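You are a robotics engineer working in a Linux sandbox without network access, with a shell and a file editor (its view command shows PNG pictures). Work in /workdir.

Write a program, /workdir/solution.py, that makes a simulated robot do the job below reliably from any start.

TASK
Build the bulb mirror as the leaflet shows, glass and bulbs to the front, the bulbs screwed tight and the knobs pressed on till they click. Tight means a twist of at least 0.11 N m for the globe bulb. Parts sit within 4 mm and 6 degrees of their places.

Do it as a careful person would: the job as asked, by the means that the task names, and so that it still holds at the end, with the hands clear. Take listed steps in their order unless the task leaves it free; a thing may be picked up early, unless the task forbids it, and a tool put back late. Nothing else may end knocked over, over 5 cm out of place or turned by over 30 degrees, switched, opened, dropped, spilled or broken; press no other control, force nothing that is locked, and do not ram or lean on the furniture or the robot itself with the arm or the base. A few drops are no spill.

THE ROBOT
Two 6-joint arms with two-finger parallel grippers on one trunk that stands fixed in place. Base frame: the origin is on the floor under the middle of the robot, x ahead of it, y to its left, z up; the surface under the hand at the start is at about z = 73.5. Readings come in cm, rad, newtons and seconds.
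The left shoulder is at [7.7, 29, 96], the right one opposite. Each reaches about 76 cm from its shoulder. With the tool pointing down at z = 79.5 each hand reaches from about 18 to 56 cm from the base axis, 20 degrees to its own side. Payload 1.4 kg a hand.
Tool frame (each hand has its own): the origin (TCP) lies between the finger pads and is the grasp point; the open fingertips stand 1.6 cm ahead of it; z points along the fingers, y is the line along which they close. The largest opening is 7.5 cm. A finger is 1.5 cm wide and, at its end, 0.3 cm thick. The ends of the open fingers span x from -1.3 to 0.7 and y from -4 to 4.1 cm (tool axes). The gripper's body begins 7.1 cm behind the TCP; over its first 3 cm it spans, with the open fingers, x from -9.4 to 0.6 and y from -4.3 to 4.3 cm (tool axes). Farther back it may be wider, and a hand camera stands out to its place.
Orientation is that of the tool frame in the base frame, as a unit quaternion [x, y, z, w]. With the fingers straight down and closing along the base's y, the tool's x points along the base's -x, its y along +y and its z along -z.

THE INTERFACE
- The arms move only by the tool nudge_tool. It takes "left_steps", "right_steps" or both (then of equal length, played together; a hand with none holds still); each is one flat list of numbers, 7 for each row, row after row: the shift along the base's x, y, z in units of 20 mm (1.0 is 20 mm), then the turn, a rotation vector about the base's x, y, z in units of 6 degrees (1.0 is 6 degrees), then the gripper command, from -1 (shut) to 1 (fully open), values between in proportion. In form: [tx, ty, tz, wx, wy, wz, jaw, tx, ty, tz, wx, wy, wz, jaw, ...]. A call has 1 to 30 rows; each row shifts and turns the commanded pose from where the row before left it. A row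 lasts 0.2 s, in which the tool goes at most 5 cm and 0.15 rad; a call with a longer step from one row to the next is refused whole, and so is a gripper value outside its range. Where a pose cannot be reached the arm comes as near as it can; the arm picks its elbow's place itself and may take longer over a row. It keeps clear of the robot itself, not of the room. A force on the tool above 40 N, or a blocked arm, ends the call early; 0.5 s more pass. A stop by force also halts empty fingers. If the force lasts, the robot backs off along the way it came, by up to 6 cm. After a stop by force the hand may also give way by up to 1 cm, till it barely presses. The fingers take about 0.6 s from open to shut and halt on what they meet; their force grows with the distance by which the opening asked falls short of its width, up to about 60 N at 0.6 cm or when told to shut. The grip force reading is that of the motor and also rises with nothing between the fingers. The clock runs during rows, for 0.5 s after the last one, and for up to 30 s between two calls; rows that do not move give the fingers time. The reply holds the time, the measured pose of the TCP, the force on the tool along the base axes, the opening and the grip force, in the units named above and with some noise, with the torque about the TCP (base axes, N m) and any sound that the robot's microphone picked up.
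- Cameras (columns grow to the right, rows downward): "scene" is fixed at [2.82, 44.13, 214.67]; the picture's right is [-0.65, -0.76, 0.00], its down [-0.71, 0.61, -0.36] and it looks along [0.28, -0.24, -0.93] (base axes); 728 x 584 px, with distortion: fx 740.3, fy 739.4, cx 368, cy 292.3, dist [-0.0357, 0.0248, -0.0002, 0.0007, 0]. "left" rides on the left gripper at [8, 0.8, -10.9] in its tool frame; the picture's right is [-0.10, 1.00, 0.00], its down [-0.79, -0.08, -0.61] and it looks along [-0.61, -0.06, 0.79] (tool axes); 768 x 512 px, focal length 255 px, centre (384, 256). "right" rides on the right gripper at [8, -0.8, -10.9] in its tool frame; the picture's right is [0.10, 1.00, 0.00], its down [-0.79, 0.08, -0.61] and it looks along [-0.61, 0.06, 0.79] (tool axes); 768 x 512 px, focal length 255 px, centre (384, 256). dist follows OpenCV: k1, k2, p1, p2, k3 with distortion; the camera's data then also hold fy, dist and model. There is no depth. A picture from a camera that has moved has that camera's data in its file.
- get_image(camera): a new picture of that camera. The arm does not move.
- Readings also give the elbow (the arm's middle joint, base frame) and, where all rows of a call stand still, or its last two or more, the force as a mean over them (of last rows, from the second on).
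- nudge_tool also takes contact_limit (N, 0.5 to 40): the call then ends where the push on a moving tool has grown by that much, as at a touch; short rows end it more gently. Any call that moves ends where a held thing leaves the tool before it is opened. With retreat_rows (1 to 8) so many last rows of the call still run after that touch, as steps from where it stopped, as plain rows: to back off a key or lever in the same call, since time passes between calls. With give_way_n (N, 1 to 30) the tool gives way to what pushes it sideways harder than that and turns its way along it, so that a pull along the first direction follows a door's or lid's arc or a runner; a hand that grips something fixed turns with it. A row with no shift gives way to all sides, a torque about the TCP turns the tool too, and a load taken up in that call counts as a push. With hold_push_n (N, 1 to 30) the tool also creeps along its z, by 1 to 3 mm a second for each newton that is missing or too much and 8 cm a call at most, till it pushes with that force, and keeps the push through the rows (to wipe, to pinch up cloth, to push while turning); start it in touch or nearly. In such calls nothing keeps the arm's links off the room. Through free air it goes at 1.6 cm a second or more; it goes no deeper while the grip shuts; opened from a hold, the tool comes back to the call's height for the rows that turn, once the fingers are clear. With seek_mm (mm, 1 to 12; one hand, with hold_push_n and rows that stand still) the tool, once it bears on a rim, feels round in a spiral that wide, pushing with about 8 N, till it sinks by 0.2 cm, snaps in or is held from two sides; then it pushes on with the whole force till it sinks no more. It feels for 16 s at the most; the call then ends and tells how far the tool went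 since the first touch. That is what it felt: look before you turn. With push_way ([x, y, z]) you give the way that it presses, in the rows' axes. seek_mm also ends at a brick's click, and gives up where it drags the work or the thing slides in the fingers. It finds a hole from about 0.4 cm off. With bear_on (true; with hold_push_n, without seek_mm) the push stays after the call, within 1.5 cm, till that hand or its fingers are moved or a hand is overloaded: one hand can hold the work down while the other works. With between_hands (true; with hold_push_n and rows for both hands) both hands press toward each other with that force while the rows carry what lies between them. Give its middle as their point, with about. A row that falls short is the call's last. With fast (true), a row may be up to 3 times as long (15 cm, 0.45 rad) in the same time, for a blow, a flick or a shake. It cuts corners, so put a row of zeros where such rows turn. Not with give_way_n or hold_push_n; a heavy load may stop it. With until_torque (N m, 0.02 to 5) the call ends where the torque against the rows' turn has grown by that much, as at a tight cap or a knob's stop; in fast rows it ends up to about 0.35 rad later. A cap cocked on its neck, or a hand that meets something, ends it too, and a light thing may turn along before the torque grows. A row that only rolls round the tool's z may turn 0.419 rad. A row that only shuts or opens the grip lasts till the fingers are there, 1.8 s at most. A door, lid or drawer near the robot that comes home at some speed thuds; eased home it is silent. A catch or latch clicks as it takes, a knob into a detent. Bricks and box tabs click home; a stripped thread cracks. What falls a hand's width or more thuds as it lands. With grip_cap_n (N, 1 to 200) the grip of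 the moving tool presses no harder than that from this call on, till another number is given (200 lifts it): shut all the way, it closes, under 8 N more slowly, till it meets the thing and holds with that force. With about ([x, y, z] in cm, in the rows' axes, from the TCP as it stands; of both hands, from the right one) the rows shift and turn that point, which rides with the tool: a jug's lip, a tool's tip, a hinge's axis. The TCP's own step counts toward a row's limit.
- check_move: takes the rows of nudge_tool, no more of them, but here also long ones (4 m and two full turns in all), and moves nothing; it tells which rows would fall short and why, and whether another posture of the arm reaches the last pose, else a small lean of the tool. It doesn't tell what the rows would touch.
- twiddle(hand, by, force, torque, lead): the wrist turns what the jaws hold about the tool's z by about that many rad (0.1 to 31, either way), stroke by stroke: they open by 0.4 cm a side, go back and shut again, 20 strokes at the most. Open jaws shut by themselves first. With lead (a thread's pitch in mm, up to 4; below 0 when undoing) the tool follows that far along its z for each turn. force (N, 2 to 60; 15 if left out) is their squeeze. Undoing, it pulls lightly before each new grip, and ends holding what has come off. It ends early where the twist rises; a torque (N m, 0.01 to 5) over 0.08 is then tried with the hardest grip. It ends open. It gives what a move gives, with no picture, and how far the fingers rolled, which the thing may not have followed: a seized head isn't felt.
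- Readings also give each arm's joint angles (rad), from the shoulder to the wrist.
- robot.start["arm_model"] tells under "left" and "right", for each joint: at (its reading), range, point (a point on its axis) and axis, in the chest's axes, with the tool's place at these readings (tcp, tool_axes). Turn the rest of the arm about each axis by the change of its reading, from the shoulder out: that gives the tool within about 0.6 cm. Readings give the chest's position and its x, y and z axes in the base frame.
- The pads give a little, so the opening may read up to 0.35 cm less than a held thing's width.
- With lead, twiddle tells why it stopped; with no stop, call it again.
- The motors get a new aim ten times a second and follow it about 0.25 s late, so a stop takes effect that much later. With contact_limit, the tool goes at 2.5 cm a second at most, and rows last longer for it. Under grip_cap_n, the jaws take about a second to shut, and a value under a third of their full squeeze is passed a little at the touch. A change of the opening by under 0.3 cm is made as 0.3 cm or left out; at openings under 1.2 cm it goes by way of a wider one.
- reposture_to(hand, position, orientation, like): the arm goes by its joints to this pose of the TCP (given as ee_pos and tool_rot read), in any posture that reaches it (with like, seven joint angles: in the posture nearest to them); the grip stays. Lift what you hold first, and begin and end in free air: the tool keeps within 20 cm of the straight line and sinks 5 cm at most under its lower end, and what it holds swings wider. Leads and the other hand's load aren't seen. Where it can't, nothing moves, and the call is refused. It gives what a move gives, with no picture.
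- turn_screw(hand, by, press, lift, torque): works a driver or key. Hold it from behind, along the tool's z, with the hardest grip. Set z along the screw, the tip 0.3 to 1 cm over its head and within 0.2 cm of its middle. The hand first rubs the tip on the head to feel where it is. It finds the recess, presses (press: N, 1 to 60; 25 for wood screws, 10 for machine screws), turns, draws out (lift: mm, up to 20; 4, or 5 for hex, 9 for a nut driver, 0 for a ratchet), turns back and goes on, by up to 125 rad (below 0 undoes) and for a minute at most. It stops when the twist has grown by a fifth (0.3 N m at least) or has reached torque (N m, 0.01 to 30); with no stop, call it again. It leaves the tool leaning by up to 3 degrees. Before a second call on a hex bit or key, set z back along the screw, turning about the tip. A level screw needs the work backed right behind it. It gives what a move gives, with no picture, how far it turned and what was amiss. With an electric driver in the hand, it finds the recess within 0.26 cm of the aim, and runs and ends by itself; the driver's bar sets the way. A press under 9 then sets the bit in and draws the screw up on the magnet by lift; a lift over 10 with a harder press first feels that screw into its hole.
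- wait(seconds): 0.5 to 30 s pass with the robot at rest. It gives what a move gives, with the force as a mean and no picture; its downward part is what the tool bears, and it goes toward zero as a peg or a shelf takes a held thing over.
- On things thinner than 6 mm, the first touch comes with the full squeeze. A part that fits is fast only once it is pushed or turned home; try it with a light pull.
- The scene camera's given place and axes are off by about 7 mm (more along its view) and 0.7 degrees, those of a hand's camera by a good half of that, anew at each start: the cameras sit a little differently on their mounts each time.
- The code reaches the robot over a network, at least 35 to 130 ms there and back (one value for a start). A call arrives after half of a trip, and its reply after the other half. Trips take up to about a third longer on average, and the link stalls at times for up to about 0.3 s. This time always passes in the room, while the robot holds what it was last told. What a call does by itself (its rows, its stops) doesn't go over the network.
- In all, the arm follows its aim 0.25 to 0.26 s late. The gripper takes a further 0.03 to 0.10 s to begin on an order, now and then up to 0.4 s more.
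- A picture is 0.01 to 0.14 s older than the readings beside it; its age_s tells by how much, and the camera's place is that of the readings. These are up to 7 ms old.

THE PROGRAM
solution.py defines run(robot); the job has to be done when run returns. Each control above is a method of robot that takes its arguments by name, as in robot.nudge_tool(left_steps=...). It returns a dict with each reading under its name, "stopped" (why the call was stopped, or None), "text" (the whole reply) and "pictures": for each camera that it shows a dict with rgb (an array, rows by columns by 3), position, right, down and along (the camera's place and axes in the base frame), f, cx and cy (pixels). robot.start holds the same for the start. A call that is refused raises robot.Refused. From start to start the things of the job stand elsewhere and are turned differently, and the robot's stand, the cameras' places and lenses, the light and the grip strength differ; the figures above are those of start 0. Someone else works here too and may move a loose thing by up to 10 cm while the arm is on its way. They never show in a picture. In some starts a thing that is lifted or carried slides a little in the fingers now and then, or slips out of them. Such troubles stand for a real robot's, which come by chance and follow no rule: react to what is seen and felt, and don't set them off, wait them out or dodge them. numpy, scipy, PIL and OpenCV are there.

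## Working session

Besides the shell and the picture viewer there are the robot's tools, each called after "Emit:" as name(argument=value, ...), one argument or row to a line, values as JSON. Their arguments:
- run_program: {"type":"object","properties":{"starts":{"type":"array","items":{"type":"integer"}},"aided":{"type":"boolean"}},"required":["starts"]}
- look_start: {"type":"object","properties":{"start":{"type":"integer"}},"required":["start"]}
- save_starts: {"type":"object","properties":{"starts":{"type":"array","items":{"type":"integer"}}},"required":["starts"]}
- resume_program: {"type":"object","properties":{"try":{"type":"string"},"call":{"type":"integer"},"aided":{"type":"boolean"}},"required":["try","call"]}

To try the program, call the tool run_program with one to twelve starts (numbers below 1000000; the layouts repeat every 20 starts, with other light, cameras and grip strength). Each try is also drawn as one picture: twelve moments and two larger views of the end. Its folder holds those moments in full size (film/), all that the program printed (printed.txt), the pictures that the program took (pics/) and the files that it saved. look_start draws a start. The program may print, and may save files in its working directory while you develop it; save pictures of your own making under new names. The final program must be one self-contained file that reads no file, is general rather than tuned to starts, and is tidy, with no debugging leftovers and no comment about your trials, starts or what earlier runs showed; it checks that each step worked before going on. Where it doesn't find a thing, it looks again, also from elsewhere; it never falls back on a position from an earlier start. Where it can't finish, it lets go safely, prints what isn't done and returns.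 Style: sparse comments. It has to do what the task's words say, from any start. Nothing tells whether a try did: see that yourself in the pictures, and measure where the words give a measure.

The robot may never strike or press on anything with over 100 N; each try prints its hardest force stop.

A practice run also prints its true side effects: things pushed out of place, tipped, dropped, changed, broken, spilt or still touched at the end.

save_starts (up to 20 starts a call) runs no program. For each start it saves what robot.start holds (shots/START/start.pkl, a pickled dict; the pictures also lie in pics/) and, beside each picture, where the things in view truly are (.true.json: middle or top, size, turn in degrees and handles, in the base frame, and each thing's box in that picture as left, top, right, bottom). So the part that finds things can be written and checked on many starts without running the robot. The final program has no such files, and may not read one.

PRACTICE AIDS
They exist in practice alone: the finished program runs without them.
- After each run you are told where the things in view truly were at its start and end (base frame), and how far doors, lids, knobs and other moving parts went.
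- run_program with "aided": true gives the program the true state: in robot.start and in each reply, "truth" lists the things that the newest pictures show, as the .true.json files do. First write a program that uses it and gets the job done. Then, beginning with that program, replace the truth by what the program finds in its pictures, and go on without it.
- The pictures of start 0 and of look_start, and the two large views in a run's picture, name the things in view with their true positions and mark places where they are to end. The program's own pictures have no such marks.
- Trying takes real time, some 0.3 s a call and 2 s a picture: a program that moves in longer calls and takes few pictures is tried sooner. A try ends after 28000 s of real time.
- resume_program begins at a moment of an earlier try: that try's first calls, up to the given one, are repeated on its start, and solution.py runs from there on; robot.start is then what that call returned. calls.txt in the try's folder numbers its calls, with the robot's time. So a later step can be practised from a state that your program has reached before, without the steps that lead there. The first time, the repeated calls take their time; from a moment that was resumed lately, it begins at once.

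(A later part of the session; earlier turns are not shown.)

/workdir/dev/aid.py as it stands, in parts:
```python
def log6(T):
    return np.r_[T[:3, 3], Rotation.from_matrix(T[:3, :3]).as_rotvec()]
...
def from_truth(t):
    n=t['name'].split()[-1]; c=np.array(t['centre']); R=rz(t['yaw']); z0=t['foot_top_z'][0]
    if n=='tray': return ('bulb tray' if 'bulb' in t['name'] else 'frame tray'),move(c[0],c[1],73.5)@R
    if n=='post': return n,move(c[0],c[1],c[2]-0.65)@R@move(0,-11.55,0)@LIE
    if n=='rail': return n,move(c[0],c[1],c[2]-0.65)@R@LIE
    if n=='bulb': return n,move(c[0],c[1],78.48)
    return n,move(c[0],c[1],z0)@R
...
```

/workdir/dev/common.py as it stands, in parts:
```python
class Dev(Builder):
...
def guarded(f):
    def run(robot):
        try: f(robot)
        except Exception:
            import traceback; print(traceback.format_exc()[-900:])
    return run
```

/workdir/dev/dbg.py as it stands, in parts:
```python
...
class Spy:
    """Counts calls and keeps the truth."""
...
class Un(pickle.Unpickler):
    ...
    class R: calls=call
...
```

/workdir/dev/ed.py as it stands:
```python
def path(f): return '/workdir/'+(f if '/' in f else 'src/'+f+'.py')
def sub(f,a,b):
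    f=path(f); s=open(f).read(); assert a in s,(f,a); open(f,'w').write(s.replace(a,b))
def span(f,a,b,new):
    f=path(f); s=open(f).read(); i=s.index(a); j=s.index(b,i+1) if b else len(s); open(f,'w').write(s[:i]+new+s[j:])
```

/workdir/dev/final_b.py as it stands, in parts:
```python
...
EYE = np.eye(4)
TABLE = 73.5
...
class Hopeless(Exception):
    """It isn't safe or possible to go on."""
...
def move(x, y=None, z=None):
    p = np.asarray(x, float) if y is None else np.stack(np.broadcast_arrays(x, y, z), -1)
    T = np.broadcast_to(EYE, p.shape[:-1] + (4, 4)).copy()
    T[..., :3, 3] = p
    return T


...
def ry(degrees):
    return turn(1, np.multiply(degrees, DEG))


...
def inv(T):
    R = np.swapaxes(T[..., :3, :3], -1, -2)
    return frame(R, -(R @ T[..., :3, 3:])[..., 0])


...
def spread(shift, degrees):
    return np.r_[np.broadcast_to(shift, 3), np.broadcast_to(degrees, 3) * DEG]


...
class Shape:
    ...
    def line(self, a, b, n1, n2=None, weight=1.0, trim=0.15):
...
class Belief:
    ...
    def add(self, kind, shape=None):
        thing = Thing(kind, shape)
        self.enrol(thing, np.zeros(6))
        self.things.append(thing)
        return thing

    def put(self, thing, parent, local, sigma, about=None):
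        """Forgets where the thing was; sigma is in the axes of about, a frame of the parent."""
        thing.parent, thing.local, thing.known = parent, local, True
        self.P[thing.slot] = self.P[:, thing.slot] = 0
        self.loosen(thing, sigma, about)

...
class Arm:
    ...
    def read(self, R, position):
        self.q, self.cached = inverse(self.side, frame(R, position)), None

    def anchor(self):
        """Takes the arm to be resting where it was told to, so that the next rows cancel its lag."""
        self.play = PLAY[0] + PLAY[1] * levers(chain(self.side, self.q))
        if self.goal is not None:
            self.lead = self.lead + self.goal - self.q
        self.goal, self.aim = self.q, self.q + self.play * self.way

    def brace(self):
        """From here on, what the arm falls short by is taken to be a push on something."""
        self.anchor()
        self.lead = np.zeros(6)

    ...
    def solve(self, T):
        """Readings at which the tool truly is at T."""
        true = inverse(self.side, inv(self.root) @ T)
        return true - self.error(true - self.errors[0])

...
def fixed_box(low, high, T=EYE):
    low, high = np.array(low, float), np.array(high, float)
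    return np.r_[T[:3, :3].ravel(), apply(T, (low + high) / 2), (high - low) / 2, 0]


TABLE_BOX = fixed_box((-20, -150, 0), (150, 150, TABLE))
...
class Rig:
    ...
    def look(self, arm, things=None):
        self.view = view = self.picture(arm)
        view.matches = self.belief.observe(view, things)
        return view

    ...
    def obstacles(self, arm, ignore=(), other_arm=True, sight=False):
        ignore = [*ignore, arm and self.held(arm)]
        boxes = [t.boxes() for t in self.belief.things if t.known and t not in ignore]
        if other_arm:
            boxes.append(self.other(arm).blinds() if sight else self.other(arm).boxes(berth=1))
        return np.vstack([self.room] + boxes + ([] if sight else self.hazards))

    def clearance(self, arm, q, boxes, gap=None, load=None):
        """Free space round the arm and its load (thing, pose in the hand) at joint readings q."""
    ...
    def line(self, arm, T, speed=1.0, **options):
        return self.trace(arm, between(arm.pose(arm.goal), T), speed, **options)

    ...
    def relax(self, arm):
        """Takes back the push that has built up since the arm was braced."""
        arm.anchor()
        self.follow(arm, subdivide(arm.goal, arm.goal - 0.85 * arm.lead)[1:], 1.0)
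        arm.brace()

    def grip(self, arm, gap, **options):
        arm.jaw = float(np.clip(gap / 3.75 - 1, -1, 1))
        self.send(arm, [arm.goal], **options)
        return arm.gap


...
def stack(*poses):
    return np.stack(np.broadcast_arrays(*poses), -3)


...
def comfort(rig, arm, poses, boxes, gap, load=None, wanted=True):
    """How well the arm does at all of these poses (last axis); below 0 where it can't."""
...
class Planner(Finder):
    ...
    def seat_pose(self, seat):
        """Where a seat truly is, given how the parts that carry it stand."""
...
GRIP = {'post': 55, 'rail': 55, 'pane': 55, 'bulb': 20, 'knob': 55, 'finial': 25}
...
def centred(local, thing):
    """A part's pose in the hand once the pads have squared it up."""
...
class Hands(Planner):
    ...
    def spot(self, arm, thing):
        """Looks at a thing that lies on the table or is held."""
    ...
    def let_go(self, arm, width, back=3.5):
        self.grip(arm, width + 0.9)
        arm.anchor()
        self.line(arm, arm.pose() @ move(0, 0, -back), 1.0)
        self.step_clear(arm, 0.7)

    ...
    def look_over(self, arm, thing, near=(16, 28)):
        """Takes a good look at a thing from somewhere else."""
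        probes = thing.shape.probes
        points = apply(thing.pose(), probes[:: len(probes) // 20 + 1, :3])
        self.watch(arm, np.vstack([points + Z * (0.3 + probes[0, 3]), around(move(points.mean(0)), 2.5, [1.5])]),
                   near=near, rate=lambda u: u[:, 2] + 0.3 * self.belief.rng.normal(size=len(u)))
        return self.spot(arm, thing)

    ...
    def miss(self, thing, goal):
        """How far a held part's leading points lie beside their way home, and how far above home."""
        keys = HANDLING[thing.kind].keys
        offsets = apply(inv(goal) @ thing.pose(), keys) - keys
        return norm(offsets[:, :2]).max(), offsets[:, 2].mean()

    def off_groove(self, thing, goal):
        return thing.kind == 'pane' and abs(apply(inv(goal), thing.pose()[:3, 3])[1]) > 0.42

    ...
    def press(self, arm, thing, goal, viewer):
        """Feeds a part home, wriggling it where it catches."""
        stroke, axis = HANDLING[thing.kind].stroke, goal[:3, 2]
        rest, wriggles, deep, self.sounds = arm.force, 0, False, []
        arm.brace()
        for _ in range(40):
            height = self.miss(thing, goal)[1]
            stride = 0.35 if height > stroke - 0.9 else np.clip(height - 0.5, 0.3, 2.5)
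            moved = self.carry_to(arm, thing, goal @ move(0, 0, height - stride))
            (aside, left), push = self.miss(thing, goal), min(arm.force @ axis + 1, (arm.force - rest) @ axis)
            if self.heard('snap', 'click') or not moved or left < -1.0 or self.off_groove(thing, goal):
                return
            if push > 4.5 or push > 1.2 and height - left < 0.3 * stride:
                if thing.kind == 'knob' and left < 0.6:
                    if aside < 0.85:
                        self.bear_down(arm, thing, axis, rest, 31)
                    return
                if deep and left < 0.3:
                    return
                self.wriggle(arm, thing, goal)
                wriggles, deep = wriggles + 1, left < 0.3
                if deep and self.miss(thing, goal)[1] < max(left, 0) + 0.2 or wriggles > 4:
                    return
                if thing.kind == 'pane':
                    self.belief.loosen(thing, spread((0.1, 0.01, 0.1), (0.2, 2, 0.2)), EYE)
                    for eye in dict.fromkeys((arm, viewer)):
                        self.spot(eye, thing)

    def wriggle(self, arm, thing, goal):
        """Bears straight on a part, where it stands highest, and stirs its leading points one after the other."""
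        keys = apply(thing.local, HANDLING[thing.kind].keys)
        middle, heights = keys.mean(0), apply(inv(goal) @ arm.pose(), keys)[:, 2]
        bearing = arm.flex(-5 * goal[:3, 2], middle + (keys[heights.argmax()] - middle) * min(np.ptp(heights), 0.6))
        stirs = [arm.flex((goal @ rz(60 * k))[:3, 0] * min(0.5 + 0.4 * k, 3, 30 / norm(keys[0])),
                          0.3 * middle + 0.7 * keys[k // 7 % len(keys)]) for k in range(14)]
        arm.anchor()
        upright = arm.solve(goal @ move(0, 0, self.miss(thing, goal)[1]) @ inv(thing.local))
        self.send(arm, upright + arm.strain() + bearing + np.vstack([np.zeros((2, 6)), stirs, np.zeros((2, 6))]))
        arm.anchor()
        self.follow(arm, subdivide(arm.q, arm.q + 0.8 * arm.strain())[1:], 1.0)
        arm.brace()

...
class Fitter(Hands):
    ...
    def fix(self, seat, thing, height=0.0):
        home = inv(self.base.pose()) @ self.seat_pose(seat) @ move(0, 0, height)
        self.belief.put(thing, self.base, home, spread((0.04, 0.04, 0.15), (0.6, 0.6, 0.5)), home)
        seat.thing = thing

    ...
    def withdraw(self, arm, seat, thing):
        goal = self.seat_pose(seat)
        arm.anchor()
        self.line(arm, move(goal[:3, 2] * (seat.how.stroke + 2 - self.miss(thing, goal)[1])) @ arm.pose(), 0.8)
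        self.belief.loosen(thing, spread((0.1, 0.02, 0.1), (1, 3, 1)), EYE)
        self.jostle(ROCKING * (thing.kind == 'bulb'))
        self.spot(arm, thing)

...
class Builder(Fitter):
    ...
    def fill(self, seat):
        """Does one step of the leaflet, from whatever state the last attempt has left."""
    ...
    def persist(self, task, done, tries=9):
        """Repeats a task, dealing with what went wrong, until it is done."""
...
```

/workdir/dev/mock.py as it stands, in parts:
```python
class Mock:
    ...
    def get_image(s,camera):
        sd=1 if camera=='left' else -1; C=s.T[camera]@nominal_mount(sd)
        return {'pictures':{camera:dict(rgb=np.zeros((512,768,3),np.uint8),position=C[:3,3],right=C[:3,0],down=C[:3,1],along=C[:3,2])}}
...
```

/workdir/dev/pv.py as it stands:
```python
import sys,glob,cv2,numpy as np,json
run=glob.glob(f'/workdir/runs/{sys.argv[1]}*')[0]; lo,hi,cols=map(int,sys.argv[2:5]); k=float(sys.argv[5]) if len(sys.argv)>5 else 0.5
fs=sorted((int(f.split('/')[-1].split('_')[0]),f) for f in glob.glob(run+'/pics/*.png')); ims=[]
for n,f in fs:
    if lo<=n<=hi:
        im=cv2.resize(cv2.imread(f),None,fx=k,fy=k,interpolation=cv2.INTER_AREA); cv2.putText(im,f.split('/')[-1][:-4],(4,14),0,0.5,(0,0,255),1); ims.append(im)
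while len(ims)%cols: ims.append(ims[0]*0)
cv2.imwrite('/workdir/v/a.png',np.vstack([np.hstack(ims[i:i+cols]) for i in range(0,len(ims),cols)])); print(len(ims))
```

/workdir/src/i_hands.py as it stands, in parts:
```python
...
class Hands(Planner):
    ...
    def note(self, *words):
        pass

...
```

```bash
cd /workdir; cat dev/mk.sh; ls src | tr '\n' ' '; cat dev/xf.py src/xf* 2>/dev/null | head -30; cat dev/aid.py | head -30
```

```text
#!/bin/bash
cd /workdir; cat src/[a-x]_*.py dev/aid.py dev/dbg.py dev/common.py dev/$1.py > solution.py; python -c "import ast;ast.parse(open('solution.py').read())"
a_geom.py b_shape.py c_see.py d_arm.py e_rig.py f_find.py g_grasp.py h_plan.py i_hands.py j_fit.py k_build.py l_run.py LIMIT=9000
import builtins
_log=open('log.txt','w',buffering=1)
def print(*a,**k):
    builtins.print(*a,file=_log)
    t=' '.join(map(str,a))
    if t.startswith(('TROUBLE','Stopped','Not done','The mirror','Traceback','WATCHDOG','TIME')): builtins.print(t[:170] if t[:2]!='Tr' else t,flush=True)
_run=run; Builder=Dev
def run(robot):
    s=Spy(robot)
    try: _run(s)
    except Exception:
        import traceback; print('Traceback',traceback.format_exc()[-700:])
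    print('TIME',round(time.time()-s.t0),round(time.process_time()))

def log6(T):
    return np.r_[T[:3, 3], Rotation.from_matrix(T[:3, :3]).as_rotvec()]
import os
os.environ["OMP_NUM_THREADS"]=os.environ["OPENBLAS_NUM_THREADS"]="1"
LIE=rx(-90)
def from_truth(t):
    n=t['name'].split()[-1]; c=np.array(t['centre']); R=rz(t['yaw']); z0=t['foot_top_z'][0]
    if n=='tray': return ('bulb tray' if 'bulb' in t['name'] else 'frame tray'),move(c[0],c[1],73.5)@R
    if n=='post': return n,move(c[0],c[1],c[2]-0.65)@R@move(0,-11.55,0)@LIE
    if n=='rail': return n,move(c[0],c[1],c[2]-0.65)@R@LIE
    if n=='bulb': return n,move(c[0],c[1],78.48)
    return n,move(c[0],c[1],z0)@R
def draw(b,view,k=1,things=None):
    im=cv2.resize(view.rgb[:,:,::-1],None,fx=k,fy=k,interpolation=cv2.INTER_CUBIC).copy()
    for t in things or b.things:
        if not t.known: continue
        rows=b.visible(view,t)
        for u in project(view.arm.camera(),apply(t.pose(),rows[:,:3]))[0]: cv2.circle(im,(int((u[0]+.5)*k),int((u[1]+.5)*k)),0 if k<2 else 1,(0,0,255),-1)
    return im
def tile(ims,cols,f='/workdir/v/a.png'):
    H=max(i.shape[0] for i in ims); W=max(i.shape[1] for i in ims); ims=[cv2.copyMakeBorder(i,0,H-i.shape[0]+2,0,W-i.shape[1]+2,0) for i in ims]
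    while len(ims)%cols: ims.append(ims[0]*0)
    cv2.imwrite(f,np.vstack([np.hstack(ims[k:k+cols]) for k in range(0,len(ims),cols)]))
```

```bash
cd /workdir && cat > dev/xp.py <<'E'
exec_=None
LIMIT=900
import builtins
_log=open('log.txt','w',buffering=1)
def print(*a,**k):
    builtins.print(*a,file=_log)
class Probe(Dev):
    def insert(s,arm,seat,thing,*a):
        ok=super().insert(arm,seat,thing,*a)
        if thing.kind=='pane':
            print('INSERT',ok,s.miss(thing,s.seat_pose(seat)),'local',log6(thing.local),[(t['name'],t['centre']) for t in s.robot.last if t['name'].split()[-1] in('pane','post')])
            s.n=getattr(s,'n',0)+1
            if ok or s.n>3: raise Hopeless('dev stop')
        return ok
    def stand_down(s): pass
_run=run; Builder=Probe
def run(robot):
    _run(Spy(robot))
E
sh dev/mk.sh xp
```

```text
(no output)
```

Emit:
run_program(
  starts=[191],
  aided=true,
)

```text
start 191: the program ran to its end; ended at 315 s after 165 calls; force stops 0; side effects: lamp pane is still touched; picture: runs/036_start191/film.png
truly, at the start (base frame, cm): mirror base middle [35.2, 8.4, 75.5], turned 136.0 degrees; mirror post middle [38.5, 39.5, 76.0], turned -88.0 degrees; mirror post middle [38.7, 31.8, 76.0], turned -88.0 degrees; mirror top rail middle [37.6, 47.4, 76.0], turned 2.0 degrees; gold finial middle [22.8, 31.8, 75.5], turned -71.0 degrees; mirror pane middle [46.3, -23.3, 82.1], turned -91.0 degrees; globe bulb middle [29.4, -15.8, 77.3], turned -91.0 degrees; globe bulb middle [29.4, -23.2, 77.3], turned -91.0 degrees; globe bulb middle [29.3, -30.6, 77.3], turned -91.0 degrees; globe bulb middle [36.9, -15.9, 77.3], turned -91.0 degrees; globe bulb middle [36.9, -23.3, 77.3], turned -91.0 degrees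; globe bulb middle [36.8, -30.7, 77.3], turned -91.0 degrees; control knob middle [22.9, -19.1, 74.8], turned -91.0 degrees; control knob middle [22.8, -27.1, 74.8], turned -91.0 degrees; bulb tray middle [34.9, -23.2, 74.8], turned -91.0 degrees; frame parts tray middle [35.6, 39.7, 74.3], turned -88.0 degrees
truly, at the end (base frame, cm): mirror base middle [37.6, 5.9, 75.5], turned -109.0 degrees; mirror post middle [35.7, -4.5, 85.8], turned -109.0 degrees; mirror post middle [42.5, 15.4, 85.8], turned -109.0 degrees; mirror top rail middle [37.6, 47.4, 76.0], turned 2.0 degrees; gold finial middle [22.5, 43.3, 75.5], turned -88.0 degrees; gold finial middle [22.8, 31.8, 75.5], turned -71.0 degrees; mirror pane middle [40.1, 5.1, 84.5], turned -109.0 degrees; globe bulb middle [29.4, -15.8, 77.3], turned -91.0 degrees; globe bulb middle [29.4, -23.2, 77.3], turned -91.0 degrees; globe bulb middle [29.3, -30.6, 77.3], turned -91.0 degrees; globe bulb middle [36.9, -15.9, 77.3], turned -91.0 degrees; globe bulb middle [36.9, -23.3, 77.3], turned -91.0 degrees; globe bulb middle [36.8, -30.7, 77.3], turned -91.0 degrees; control knob middle [22.9, -19.1, 74.8], turned -91.0 degrees; control knob middle [22.8, -27.1, 74.8], turned -91.0 degrees; mirror leaflet middle [66.0, 0.2, 86.8], turned -80.0 degrees
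```

```bash
cd /workdir && cp dev/final_b.py solution.py; r=$(ls -d runs/03[6-9]_start191 | tail -1); echo $r; awk '/SEAT 2 pane/,0' $r/log.txt | grep -v "^reach\|^haul" | cut -c1-230 | head -130
```

```text
runs/036_start191
SEAT 2 pane right
  look 130 r bu0.68/2/2 bu0.57/1/1 bu0.73/1/0 bu0.88/1/1 bu0.70/1/0 bu0.76/0/0 bu0.69/1/1 po0.72/1/0 kn0.70/1/0 kn0.90/0/1 ba0.85/2/0 po0.62/1/0 pa0.77/1/6
  look 132 r bu0.54/1/1 po0.68/0/0 ba0.84/2/0 bu0.67/0/0 bu0.72/0/0 bu0.85/1/1 bu0.73/1/0 bu0.72/0/0 bu0.67/1/1 po0.60/1/0 pa0.76/0/1
grasp pane 134 [-0.1  -0.03 -0.03] [-0.01 -0.09 -0.04]
  look 137 r bu0.68/1/1 po0.63/1/0 bu0.69/0/0 bu0.75/1/0 bu0.75/0/0 bu0.69/0/0 ba0.85/0/0 bu0.79/0/1 kn0.71/1/0 pa0.79/1/6
checkpoint fetched 137 t 259.5
  look 139 r ba0.83/1/2 po0.66/2/0 fr0.69/1/0 pa0.79/1/4
  look 142 l ba0.84/2/1 po0.71/3/1 po0.68/0/0 bu0.76/0/0 bu0.54/1/0 bu0.79/0/0 bu0.93/1/0 bu0.80/1/0 fr0.82/1/0 pa0.86/2/5
seen 142 d [ 0.42 -0.03 16.95] [-0.  -1.7 -0.2] sd [0.4 1.2 1.1] F [-1.27  1.46 -0.6 ] gap 0.35
  look 145 l ba0.87/2/1 po0.66/2/1 po0.67/1/0 bu0.82/1/0 bu0.71/0/0 bu0.67/0/0 bu0.86/0/0 bu0.55/0/0 kn0.91/0/0 pa0.73/2/1
seen 145 d [ 0.44 -0.   16.94] [-0.2 -2.  -0.6] sd [0.3 0.5 0.7] F [-0.63 -0.02 -0.5 ] gap 0.35
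  look 147 r ba0.85/0/1 po0.66/0/0 fr0.79/1/0 fi0.77/1/0 pa0.80/0/1
  look 148 l ba0.87/1/0 po0.68/1/0 po0.68/1/0 bu0.67/0/0 kn0.86/0/0 bu0.85/0/0 bu0.70/0/0 bu0.57/0/0 pa0.77/1/1
near 149 d [ 0.05 -0.05 16.35] [0.1 0.  0.3] sd [0.7 0.7 0.9] F [-1.93  1.22 -0.1 ] gap 0.35
near 150 d [ 0.    0.07 16.38] [0.1 0.2 0.1] sd [0.8 0.7 1.1] F [ 0.2  -0.25 -1.7 ] gap 0.35
checkpoint lined up 150 t 290.1
press 151 d [ 0.07 -0.04 15.85] [-0.4 -0.  -0.2] sd [0.8 0.8 1.1] F [-1.14  0.22 -0.1 ] gap 0.35 0.9
press 152 d [-0.05 -0.12 15.46] [-0.4 -0.  -0. ] sd [0.8 0.9 1. ] F [-1.47  1.7   0.1 ] gap 0.35 1.1
press 153 d [ 0.02  0.07 15.19] [-0.3  0.2 -0.4] sd [0.9 1.  1.1] F [-0.73  0.27 -1.2 ] gap 0.35 -0.2
press 154 d [ 0.07  0.03 14.71] [ 0.1  0.1 -0. ] sd [0.9 1.  1.1] F [-2.   1.4  0. ] gap 0.35 1.0
press 155 d [ 0.05  0.03 12.29] [ 0.2  0.  -0. ] sd [1.1 1.2 1.3] F [-2.61  0.75 -0.3 ] gap 0.35 0.7
press 156 d [-0.01  0.05  9.7 ] [ 0.2 -0.   0.1] sd [1.2 1.3 1.3] F [-1.76  1.92 -0.4 ] gap 0.35 0.6
press 157 d [0.2  0.15 7.6 ] [ 0.2 -0.3 -0. ] sd [1.2 1.3 1.4] F [-0.9   0.42  0.5 ] gap 0.35 1.5
press 158 d [-0.13 -0.04  4.88] [ 0.5 -0.1  0.3] sd [1.3 1.4 1.5] F [ 0.67 -0.08  0.3 ] gap 0.35 1.3
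press 159 d [-0.07 -0.07  2.43] [0.6 0.  0.4] sd [1.4 1.4 1.5] F [ 1.02 -0.16 -0.6 ] gap 0.35 0.4
press 160 d [-0.12 -0.12  0.41] [-0.3  0.1  0.1] sd [1.4 1.4 1.5] F [ 1.43 -0.44 -1.5 ] gap 0.35 -0.5
press 161 d [-0.11 -0.17  0.2 ] [-0.6  0.2 -0. ] sd [1.4 1.4 1.5] F [1.36 0.07 3.9 ] gap 0.35 4.9
wriggled 163 d [ 0.31 -0.03  0.08] [-0.  -0.3  0.3] sd [1.5 1.4 1.5] F [-0.38 -0.14  3.4 ] gap 0.35
  look 165 l bu0.68/0/0 kn0.87/0/0 ba0.89/1/1 bu0.70/0/0 bu0.58/0/0 po0.71/1/1 po0.79/0/0 pa0.67/1/2
pressed 165 d [0.33 0.15 0.07] [ 0.6 -0.5  0.4] sd [3.9 1.3 2.5] F [-0.19 -0.07  2.6 ] gap 0.35
INSERT True (np.float64(2.944481054308556e-14), np.float64(1.4210854715202004e-14)) local [0.02 2.61 2.98 0.   0.   0.  ] [('mirror post', [35.7, -4.5, 85.8]), ('mirror post', [42.5, 15.4, 85.8]), ('mirror pane', [40.1, 5.1, 84.5]
Stopped: dev stop.
Not done: still to fit: pane, rail, finial, finial, knob, knob, bulb, bulb, bulb, bulb, bulb, bulb.
```

```bash
cd /workdir && cmp solution.py runs/034_start191/solution.py && echo same; ls runs/034_start191/pics/*.png | sed 's/.*\///; s/.png//' | sort -n | awk -F_ '$1>115 && $1<290' | tr '\n' ' '; python dev/pv.py 034_start191 128 205 5 0.38
```

```text
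same
116_left 120_left 122_left 127_left 130_left 133_right 136_left 137_right 149_right 154_left 158_right 160_right 166_right 168_right 172_left 175_left 177_right 178_left 188_right 189_left 194_right 195_left 199_right 200_left 205_right 206_left 209_left 211_right 213_right 218_left 220_left 222_right 223_left 233_right 234_left 238_right 239_left 244_right 245_left 249_right 250_left 255_left 257_right 260_right 264_left 266_left 268_right 270_left 284_left 287_right 289_right 25
```

View /workdir/v/a.png

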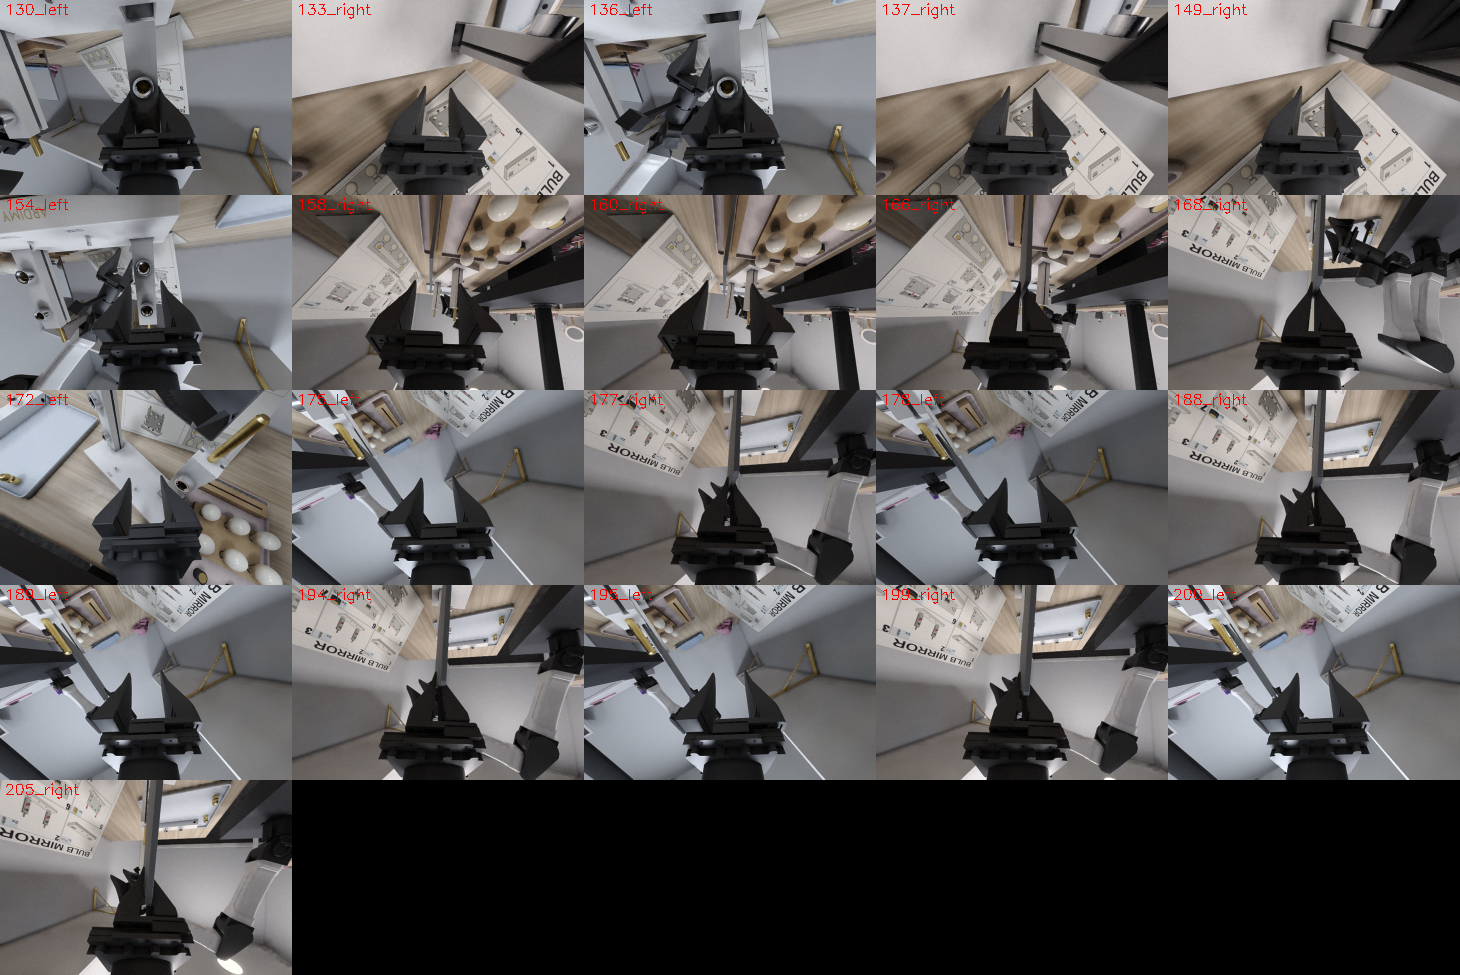

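```bash
cd /workdir && sed -n '232,292p' runs/034_start191/calls.txt | awk '{printf "%s:%s%s ", $1,$2,($4=="get_image"?"I":"")}'; cat > solution.py <<'E'
def run(robot):
    s = robot.start
    print(s['text'][:900])
    for cam in ('scene', 'left'):
        r = robot.get_image(camera=cam)
        print([(t['name'], t['centre'], t.get('yaw'), t.get('foot_top_z')) for t in r.get('truth', []) if t['name'].split()[-1] in ('pane', 'post', 'base')])
E
```

```text
232:427.0I 233:427.3I 234:428.6 235:429.8 236:431.0 237:432.2 238:433.4 239:434.6 240:436.6 241:438.6 242:440.6 243:442.6 244:444.6 245:446.9 246:448.4 247:448.5I 248:454.1 249:454.2I 250:455.4 251:455.4I 252:457.0 253:464.1 254:464.2I 255:474.0 256:474.1I 257:475.7 258:475.8I 259:476.1I 260:477.6 261:478.9 262:480.1 263:481.3 264:482.5 265:484.5 266:486.5 267:488.7 268:490.9 269:492.9 270:494.5 271:494.6I 272:499.6 273:499.7I 274:501.4 275:503.1 276:503.2I 277:504.7 278:513.5 279:513.6I 280:521.2 281:521.3I 282:523.1 283:523.2I 284:523.4I 285:524.7 286:526.0 287:527.1 288:528.3 289:529.5 290:531.5 291:533.5 292:535.5 
```

Emit:
resume_program(
  try="034_start191",
  call=269,
  aided=true,
)

```text
start 191: the program ran to its end; ended at 493 s after 2 calls; force stops 1, the hardest at 41 N; side effects: lamp pane is still touched; lamp post is still touched; picture: runs/037_start191/film.png
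truly, at the start (base frame, cm): mirror base middle [35.2, 8.4, 75.5], turned 136.0 degrees; mirror post middle [38.5, 39.5, 76.0], turned -88.0 degrees; mirror post middle [38.7, 31.8, 76.0], turned -88.0 degrees; mirror top rail middle [37.6, 47.4, 76.0], turned 2.0 degrees; gold finial middle [22.8, 31.8, 75.5], turned -71.0 degrees; mirror pane middle [46.3, -23.3, 82.1], turned -91.0 degrees; globe bulb middle [29.4, -15.8, 77.3], turned -91.0 degrees; globe bulb middle [29.4, -23.2, 77.3], turned -91.0 degrees; globe bulb middle [29.3, -30.6, 77.3], turned -91.0 degrees; globe bulb middle [36.9, -15.9, 77.3], turned -91.0 degrees; globe bulb middle [36.9, -23.3, 77.3], turned -91.0 degrees; globe bulb middle [36.8, -30.7, 77.3], turned -91.0 degrees; control knob middle [22.9, -19.1, 74.8], turned -91.0 degrees; control knob middle [22.8, -27.1, 74.8], turned -91.0 degrees; bulb tray middle [34.9, -23.2, 74.8], turned -91.0 degrees; frame parts tray middle [35.6, 39.7, 74.3], turned -88.0 degrees
truly, at the end (base frame, cm): mirror base middle [38.3, 6.2, 75.5], turned -110.0 degrees; mirror post middle [36.2, -4.3, 85.9], turned -110.0 degrees; mirror post middle [43.5, 16.1, 85.9], turned -110.0 degrees; gold finial middle [22.8, 31.8, 75.5], turned -71.0 degrees; mirror pane middle [40.9, 5.5, 89.3], turned -110.0 degrees; globe bulb middle [29.4, -15.8, 77.3], turned -91.0 degrees; globe bulb middle [29.4, -23.2, 77.3], turned -91.0 degrees; globe bulb middle [29.3, -30.6, 77.3], turned -91.0 degrees; globe bulb middle [36.9, -15.9, 77.3], turned -91.0 degrees; globe bulb middle [36.9, -23.3, 77.3], turned -91.0 degrees; globe bulb middle [36.8, -30.7, 77.3], turned -91.0 degrees; control knob middle [22.9, -19.1, 74.8], turned -91.0 degrees; control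 knob middle [22.8, -27.1, 74.8], turned -91.0 degrees; mirror leaflet middle [66.0, 0.2, 86.8], turned -80.0 degrees; frame parts tray middle [35.6, 39.7, 74.3], turned -88.0 degrees; bulb tray middle [34.9, -23.2, 74.8], turned -91.0 degrees
time_s: 492.9
left_ee_pos: [55.34, 16.88, 89.26]
left_tool_rot: [0.642, -0.625, 0.283, 0.343]
left_force: [-0.3, 0.6, 0.1]
left_torque: [-0.02, 0.01, 0.0]
left_finger_gap: 4.56
left_grip_force: 0.0
left_joint angles: [-0.056, 1.183, 0.0, 0.74, 1.395, 0.661, 1.457]
left_elbow: [32.39, 31.5, 105.99]
right_ee_pos: [38.67, 3.62, 98.08]
right_tool_rot: [-0.456, 0.615, 0.362, 0.532]
right_force: [-7.2, -10.4, 16.8]
right_torque: [-2.93, 1.07, 0.12]
right_finger_gap: 0.36
right_grip_force: 52.3
right_joint angles: [0.606, 0.15, 0.0, 2.311, -0.675, 0.951, -0.166]
right_elbow: [10.89, -26.6, 122.09]
right joints allow a turn about the tool's z of: [2.269, -1.92]
chest position: [-0.04, -0.03, 95.97]
chest axes: [[1.0, 0.0, 0.0003], [0.0, 1.0, 0.0002], [-0.0003, -0.0002, 1.0]]
stops so far: 3, the hardest at 41 N
stopped in row 7 (right hand): the force on the tool passed its limit at 41 N (the re
[('mirror base', [38.3, 6.2, 75.5], -110.0, [73.5, 77.6]), ('mirror post', [36.2, -4.3, 85.9], -110.0, [74.3, 97.5]), ('mirror post', [43.5, 16.1, 85.9], -110.0, [74.3, 97.6]), ('mirror pane', [40.9, 5.5, 89.3], -110.0, [81.1, 97.5])]
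[('mirror base', [38.3, 6.2, 75.5], -110.0, [73.5, 77.6]), ('mirror post', [36.2, -4.3, 85.9], -110.0, [74.3, 97.5]), ('mirror post', [43.5, 16.1, 85.9], -110.0, [74.3, 97.6]), ('mirror pane', [40.9, 5.5, 89.3], -110.0, [81.1, 97.5])]
```

```bash
cd /workdir && cp dev/final_b.py solution.py; ls -d runs/03[7-9]*; ls $(ls -d runs/03[7-9]* | tail -1)/pics | tail
```

```text
runs/037_start191
310_scene.json
310_scene.png
311_left.json
311_left.png
```

```bash
cd /workdir && grep -n "def grip\|def line\|def trace\|def step\|def relax\|def follow\|def send\|def clearance\|def obstacles\|def __init__" src/e_rig.py src/f_find.py; sed -n '/class Rig/,/def picture/p' src/e_rig.py | head -60; sed -n '/    def grip/,/^$/p;/    def line/,/^$/p;/    def trace/,/^$/p;/    def relax/,/^$/p;/    def step(/,/^$/p' src/e_rig.py; sed -n '/def anchor/,/^$/p;/def brace/,/^$/p' src/d_arm.py
```

```text
src/e_rig.py:60:    def __init__(self, robot):
src/e_rig.py:112:    def obstacles(self, arm, ignore=(), other_arm=True, sight=False):
src/e_rig.py:119:    def clearance(self, arm, q, boxes, gap=None, load=None):
src/e_rig.py:211:    def send(self, arm, path, **options):
src/e_rig.py:229:    def follow(self, arm, way, speed=3.2, rest=1, **options):
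src/e_rig.py:262:    def trace(self, arm, poses, speed=1.0, flex=0.0, **options):
src/e_rig.py:268:    def line(self, arm, T, speed=1.0, **options):
src/e_rig.py:271:    def step(self, arm, T, point=(0, 0, 0), slack=0.5, speed=0.7):
src/e_rig.py:283:    def relax(self, arm):
src/e_rig.py:289:    def grip(self, arm, gap, **options):
src/f_find.py:42:    def __init__(self, sides, yaws, rests, least, fit, shades=(-9, 9)):
src/f_find.py:115:    def __init__(self, robot):
class Rig:
    """The robot's controls, on top of what is known of the arms and the things."""

    def __init__(self, robot):
        self.robot, self.belief, self.sounds, self.view = robot, Belief(), [], None
        self.left, self.right = Arm(self.belief, 'left'), Arm(self.belief, 'right')
        self.room, self.hazards = np.array([TABLE_BOX]), []
        self.fingers = self.belief.add('fingers', SHAPES['knob'])
        self.take(robot.start)
        for arm in self.belief.arms:
            arm.anchor()

    def other(self, arm):
        return self.left if arm is self.right else self.right

    def take(self, reply):
        self.reply = reply
        self.sounds += [line for line in reply.get('text', '').split('\n') if line.startswith('heard')]
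        for arm in self.belief.arms:
            joints = np.delete(reply[arm.name + '_joint angles'], 2)
            arm.read(forward(arm.side, joints)[:3, :3], reply[arm.name + '_ee_pos'])
            arm.gap, arm.force = reply[arm.name + '_finger_gap'], np.array(reply[arm.name + '_force'])
            arm.torque = np.array(reply[arm.name + '_torque'])

    def heard(self, *sounds):
        return any(sound in line for sound in sounds for line in self.sounds)

    def crowded(self):
        """Whether the robot has cut the last move short to keep its arms apart."""
        return 'meet the other arm' in self.reply['text']

    def picture(self, arm):
    def trace(self, arm, poses, speed=1.0, flex=0.0, **options):
        """Moves the tool on through close poses, as far as its joints allow; tells whether it got to the end."""
        way = arm.solve(poses)
        count = leading(joint_room(way) > min(0.3, joint_room(arm.goal) - 0.2))
        return count > 0 and self.follow(arm, (way + flex)[:count], speed, **options) and count == len(way)

    def line(self, arm, T, speed=1.0, **options):
        return self.trace(arm, between(arm.pose(arm.goal), T), speed, **options)

    def step(self, arm, T, point=(0, 0, 0), slack=0.5, speed=0.7):
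        """A short, exact move of a point of the hand; the sticky wrist isn't reversed for less than slack degrees."""
        arm.anchor()
        goal, aim = arm.solve(T), apply(T, point)
        if joint_room(goal) < -3:
            return False
        lazy = (abs(goal - arm.q) < slack * DEG) & ((goal - arm.q) * arm.way < 0) & (np.arange(6) > 2)
        goal = within_limits(np.where(lazy, arm.q, goal), 0.3)
        J = joint_twists(arm.side, arm.frames())[:, :3]
        goal[:3] += np.linalg.solve(J[:3] + np.cross(J[3:].T, aim).T, aim - apply(arm.pose(goal), point))
        return self.follow(arm, subdivide(arm.q, goal)[1:], speed)

    def relax(self, arm):
        """Takes back the push that has built up since the arm was braced."""
        arm.anchor()
        self.follow(arm, subdivide(arm.goal, arm.goal - 0.85 * arm.lead)[1:], 1.0)
        arm.brace()

    def grip(self, arm, gap, **options):
        arm.jaw = float(np.clip(gap / 3.75 - 1, -1, 1))
        self.send(arm, [arm.goal], **options)
        return arm.gap
    def anchor(self):
        """Takes the arm to be resting where it was told to, so that the next rows cancel its lag."""
        self.play = PLAY[0] + PLAY[1] * levers(chain(self.side, self.q))
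        if self.goal is not None:
            self.lead = self.lead + self.goal - self.q
        self.goal, self.aim = self.q, self.q + self.play * self.way

    def brace(self):
        """From here on, what the arm falls short by is taken to be a push on something."""
        self.anchor()
        self.lead = np.zeros(6)
```

```bash
cd /workdir && cat > dev/t.py <<'E'
exec(open('/workdir/dev/ed.py').read())
sub('i_hands','''    def wriggle(self''','''    def swivel(self, arm, pane, goal):
        """Turns the hand on a pane that the grooves hold, where it would otherwise come down on a post."""
        home, boxes = goal @ inv(pane.local), self.obstacles(arm, [pane], other_arm=False)
        angles = np.arange(-60, 61, 10)
        ease = comfort(self, arm, stack(arm.pose() @ ry(angles), home @ ry(angles)), boxes, 1.2) - abs(angles) / 100
        if self.clearance(arm, arm.solve(home), boxes)[0] > -0.2 or ease.max() < 0:
            return False
        pose = pane.pose()
        self.grip(arm, 0, grip_cap_n=10)
        arm.anchor()
        self.line(arm, arm.pose() @ ry(angles[ease.argmax()]))
        self.grip(arm, 0, grip_cap_n=GRIP['pane'])
        self.belief.put(pane, arm, centred(inv(arm.pose()) @ pose, pane), spread((0.4, 0.03, 0.4), (0.3, 3, 0.3)), EYE)
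        self.note('swivelled', arm, pane, goal, angles[ease.argmax()])
        return True

    def wriggle(self''')
sub('i_hands','''            if push > 4.5 or push > 1.2 and height - left < 0.3 * stride:
''','''            if thing.kind == 'pane' and 8 < left < 11 and self.swivel(arm, thing, goal):
                self.spot(arm, thing)
                self.spot(viewer, thing)
                arm.brace()
            elif push > 4.5 or push > 1.2 and height - left < 0.3 * stride:
''')
E
python dev/t.py; cat > dev/xs.py <<'E'
LIMIT=400
def run(robot):
    r=Spy(robot); s=Dev(r); b=s.belief; L,R=b.arms; R.jaw=-1.0; L.jaw=L.gap/3.75-1
    def truth(tag):
        T=r.get_image(camera='scene')['truth']
        print(tag,[(t['name'][7:],t['centre'],t['foot_top_z']) for t in T if t['name'].split()[-1] in('pane','post','base')],R.force,R.gap,R.pose()[:3,2],R.pose()[:3,3]); return T
    T=truth('start')
    k,M=from_truth(next(t for t in T if t['name']=='mirror base')); b.put(s.base,None,M,spread((1.2,1.2,0.6),(1,1,3)))
    for seat in s.seats[:2]:
        t=b.add('post'); s.fix(seat,t); seat.done=True
    seat=s.seats[2]; pane=b.add('pane')
    b.put(pane,R,centred(inv(R.pose())@s.seat_pose(seat)@move(0,0,4.75),pane),spread((0.8,0.03,0.8),(0.3,5,0.3)),EYE)
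    print('local',log6(pane.local))
    R.anchor(); s.line(R,move(Z*7)@R.pose(),0.8); truth('lifted')
    for a in (L,R,L): s.look(a)
    print('miss',s.miss(pane,s.seat_pose(seat)),s.off_groove(pane,s.seat_pose(seat)))
    goal=pane.pose()@move(0,0,-11.75)
    s.press(R,pane,goal,L); s.relax(R); truth('pressed')
    s.let_go(R,R.gap+0.1); truth('left')
run=guarded(run)
E
sh dev/mk.sh xs
```

```text
(no output)
```

Emit:
resume_program(
  try="034_start191",
  call=269,
  aided=true,
)

```text
start 191: the program ran to its end; ended at 519 s after 19 calls; force stops 1, the hardest at 41 N; side effects: none; picture: runs/038_start191/film.png
truly, at the start (base frame, cm): mirror base middle [35.2, 8.4, 75.5], turned 136.0 degrees; mirror post middle [38.5, 39.5, 76.0], turned -88.0 degrees; mirror post middle [38.7, 31.8, 76.0], turned -88.0 degrees; mirror top rail middle [37.6, 47.4, 76.0], turned 2.0 degrees; gold finial middle [22.8, 31.8, 75.5], turned -71.0 degrees; mirror pane middle [46.3, -23.3, 82.1], turned -91.0 degrees; globe bulb middle [29.4, -15.8, 77.3], turned -91.0 degrees; globe bulb middle [29.4, -23.2, 77.3], turned -91.0 degrees; globe bulb middle [29.3, -30.6, 77.3], turned -91.0 degrees; globe bulb middle [36.9, -15.9, 77.3], turned -91.0 degrees; globe bulb middle [36.9, -23.3, 77.3], turned -91.0 degrees; globe bulb middle [36.8, -30.7, 77.3], turned -91.0 degrees; control knob middle [22.9, -19.1, 74.8], turned -91.0 degrees; control knob middle [22.8, -27.1, 74.8], turned -91.0 degrees; bulb tray middle [34.9, -23.2, 74.8], turned -91.0 degrees; frame parts tray middle [35.6, 39.7, 74.3], turned -88.0 degrees
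truly, at the end (base frame, cm): mirror base middle [38.3, 6.2, 75.5], turned -110.0 degrees; mirror post middle [36.2, -4.2, 85.8], turned -110.0 degrees; mirror post middle [43.3, 15.6, 85.8], turned -110.0 degrees; mirror top rail middle [37.6, 47.4, 76.0], turned 2.0 degrees; gold finial middle [22.5, 43.3, 75.5], turned -88.0 degrees; gold finial middle [22.8, 31.8, 75.5], turned -71.0 degrees; mirror pane middle [40.8, 5.4, 84.4], turned -110.0 degrees; globe bulb middle [29.4, -15.8, 77.3], turned -91.0 degrees; globe bulb middle [29.4, -23.2, 77.3], turned -91.0 degrees; globe bulb middle [29.3, -30.6, 77.3], turned -91.0 degrees; globe bulb middle [36.9, -15.9, 77.3], turned -91.0 degrees; globe bulb middle [36.9, -23.3, 77.3], turned -91.0 degrees; globe bulb middle [36.8, -30.7, 77.3], turned -91.0 degrees; control knob middle [22.9, -19.1, 74.8], turned -91.0 degrees; control knob middle [22.8, -27.1, 74.8], turned -91.0 degrees; mirror leaflet middle [66.0, 0.2, 86.8], turned -80.0 degrees
start [('base', [38.3, 6.2, 75.5], [73.5, 77.6]), ('post', [36.2, -4.3, 85.9], [74.3, 97.5]), ('post', [43.5, 16.1, 85.9], [74.3, 97.6]), ('pane', [40.9, 5.5, 89.3], [81.1, 97.5])] [ -7.2 -10.4  16.8] 0.36 [ 0.32  0.93 -0.18] [38.58  3.56 97.85]
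local [15.93  0.    5.31  2.41  0.   -2.01]
lifted [('base', [38.3, 6.2, 75.5], [73.5, 77.6]), ('post', [36.1, -4.3, 85.9], [74.3, 97.4]), ('post', [43.2, 15.5, 85.8], [74.3, 97.4]), ('pane', [40.7, 5.2, 94.5], [86.5, 102.6])] [ 1.   0.5 -2.8] 0.35 [ 0.32  0.92 -0.21] [ 38.61   3.45 103.47]
  look 4 l po0.72/2/47 ba0.82/1/2 po0.48/0/2 pa0.95/2/40
  look 5 r 
  look 6 l po0.71/2/1 ba0.86/0/0 po0.68/0/1 pa0.98/0/14
miss (np.float64(0.8430603335188894), np.float64(8.926850206400104)) True
press 7 d [-0.11  0.1   9.48] [0.3 0.5 0. ] sd [14.1 11.5 24.7] F [-0.28  0.28 -1.11] gap 0.35 -0.1
swivelled 11 d [-0.11  0.08  9.48] [0.4 0.5 0.3] sd [22.2 12.8 23.7] F [-1.9   1.12 -0.08] gap 0.35 40.0
  look 12 r pa0.53/5/12 ba0.90/3/26 po0.73/1/1 po0.48/3/9
  look 13 l po0.68/3/0 ba0.84/1/0 po0.74/0/1 pa0.21/2/8
press 14 d [ 2.46 -0.64  7.12] [-1.2 -3.7 -1.3] sd [7.5 2.5 5.8] F [0.03 1.47 2.13] gap 0.35 3.1
pressed [('base', [38.3, 6.2, 75.5], [73.5, 77.6]), ('post', [35.6, -4.5, 85.9], [74.2, 97.6]), ('post', [43.0, 16.0, 85.9], [74.2, 97.6]), ('pane', [39.9, 5.1, 89.8], [81.0, 98.6])] [-0.2 -0.1 -2.7] 0.35 [ 0.26  0.59 -0.76] [39.05  2.47 97.69]
left [('base', [38.3, 6.2, 75.5], [73.5, 77.6]), ('post', [36.2, -4.2, 85.8], [74.3, 97.4]), ('post', [43.3, 15.6, 85.8], [74.3, 97.4]), ('pane', [40.8, 5.4, 84.4], [76.5, 92.4])] [1.2 0.9 0.1] 1.34 [ 0.25  0.6  -0.76] [ 37.92   0.41 100.59]
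```

```bash
cd /workdir && cp dev/final_b.py solution.py; cut -c1-260 $(ls -d runs/03[7-9]* | tail -1)/printed.txt
```

```text
start [('base', [38.3, 6.2, 75.5], [73.5, 77.6]), ('post', [36.2, -4.3, 85.9], [74.3, 97.5]), ('post', [43.5, 16.1, 85.9], [74.3, 97.6]), ('pane', [40.9, 5.5, 89.3], [81.1, 97.5])] [ -7.2 -10.4  16.8] 0.36 [ 0.32  0.93 -0.18] [38.58  3.56 97.85]
local [15.93  0.    5.31  2.41  0.   -2.01]
lifted [('base', [38.3, 6.2, 75.5], [73.5, 77.6]), ('post', [36.1, -4.3, 85.9], [74.3, 97.4]), ('post', [43.2, 15.5, 85.8], [74.3, 97.4]), ('pane', [40.7, 5.2, 94.5], [86.5, 102.6])] [ 1.   0.5 -2.8] 0.35 [ 0.32  0.92 -0.21] [ 38.61   3.45 103.47]
  look 4 l po0.72/2/47 ba0.82/1/2 po0.48/0/2 pa0.95/2/40
  look 5 r 
  look 6 l po0.71/2/1 ba0.86/0/0 po0.68/0/1 pa0.98/0/14
miss (np.float64(0.8430603335188894), np.float64(8.926850206400104)) True
press 7 d [-0.11  0.1   9.48] [0.3 0.5 0. ] sd [14.1 11.5 24.7] F [-0.28  0.28 -1.11] gap 0.35 -0.1
swivelled 11 d [-0.11  0.08  9.48] [0.4 0.5 0.3] sd [22.2 12.8 23.7] F [-1.9   1.12 -0.08] gap 0.35 40.0
  look 12 r pa0.53/5/12 ba0.90/3/26 po0.73/1/1 po0.48/3/9
  look 13 l po0.68/3/0 ba0.84/1/0 po0.74/0/1 pa0.21/2/8
press 14 d [ 2.46 -0.64  7.12] [-1.2 -3.7 -1.3] sd [7.5 2.5 5.8] F [0.03 1.47 2.13] gap 0.35 3.1
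pressed [('base', [38.3, 6.2, 75.5], [73.5, 77.6]), ('post', [35.6, -4.5, 85.9], [74.2, 97.6]), ('post', [43.0, 16.0, 85.9], [74.2, 97.6]), ('pane', [39.9, 5.1, 89.8], [81.0, 98.6])] [-0.2 -0.1 -2.7] 0.35 [ 0.26  0.59 -0.76] [39.05  2.47 97.69]
left [('base', [38.3, 6.2, 75.5], [73.5, 77.6]), ('post', [36.2, -4.2, 85.8], [74.3, 97.4]), ('post', [43.3, 15.6, 85.8], [74.3, 97.4]), ('pane', [40.8, 5.4, 84.4], [76.5, 92.4])] [1.2 0.9 0.1] 1.34 [ 0.25  0.6  -0.76] [ 37.92   0.41 100.59]
```

```bash
cd /workdir && cat > dev/xs.py <<'E'
LIMIT=400
class P(Dev):
    def swivel(s,*a):
        ok=super().swivel(*a)
        if ok: s.truth('swivel')
        return ok
def run(robot):
    r=Spy(robot); s=P(r); b=s.belief; L,R=b.arms; R.jaw=-1.0; L.jaw=L.gap/3.75-1
    def truth(tag):
        T=r.get_image(camera='scene')['truth']
        print(tag,[(t['name'][7:],t['centre'],t['foot_top_z']) for t in T if t['name'].split()[-1] in('pane',)],R.force,R.gap,R.pose()[:3,2],R.pose()[:3,3]); return T
    s.truth=truth; T=truth('start'); x=34.9; s.front_edge,s.middle=x-17,8
    s.room=np.array([TABLE_BOX,fixed_box((0,-100,0),(30,100,30),move(x+20.5,0,TABLE)@ry(30)),fixed_box((x+28,-100,105),(150,100,140))])
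    s.hazards=[fixed_box((15,-45,0),(55,-10,84)),fixed_box((15,25,0),(55,55,79))]
    k,M=from_truth(next(t for t in T if t['name']=='mirror base')); b.put(s.base,None,M,spread((1.2,1.2,0.6),(1,1,3)))
    for seat in s.seats[:2]:
        t=b.add('post'); s.fix(seat,t); seat.done=True
    seat=s.seats[2]; pane=b.add('pane')
    b.put(pane,R,centred(inv(R.pose())@s.seat_pose(seat)@move(0,0,4.75),pane),spread((0.8,0.03,0.8),(0.3,5,0.3)),EYE)
    R.anchor(); s.line(R,move(Z*3)@R.pose(),0.8)
    for _ in range(2): s.look_over(L,s.base,(22,32))
    s.look_over(L,pane,(20,30))
    s.withdraw(R,seat,pane); truth('out'); s.most=1
    print(s.persist(lambda:s.fill(seat),lambda:seat.done,1)); truth('end')
run=guarded(run)
E
sh dev/mk.sh xs
```

```text
(no output)
```

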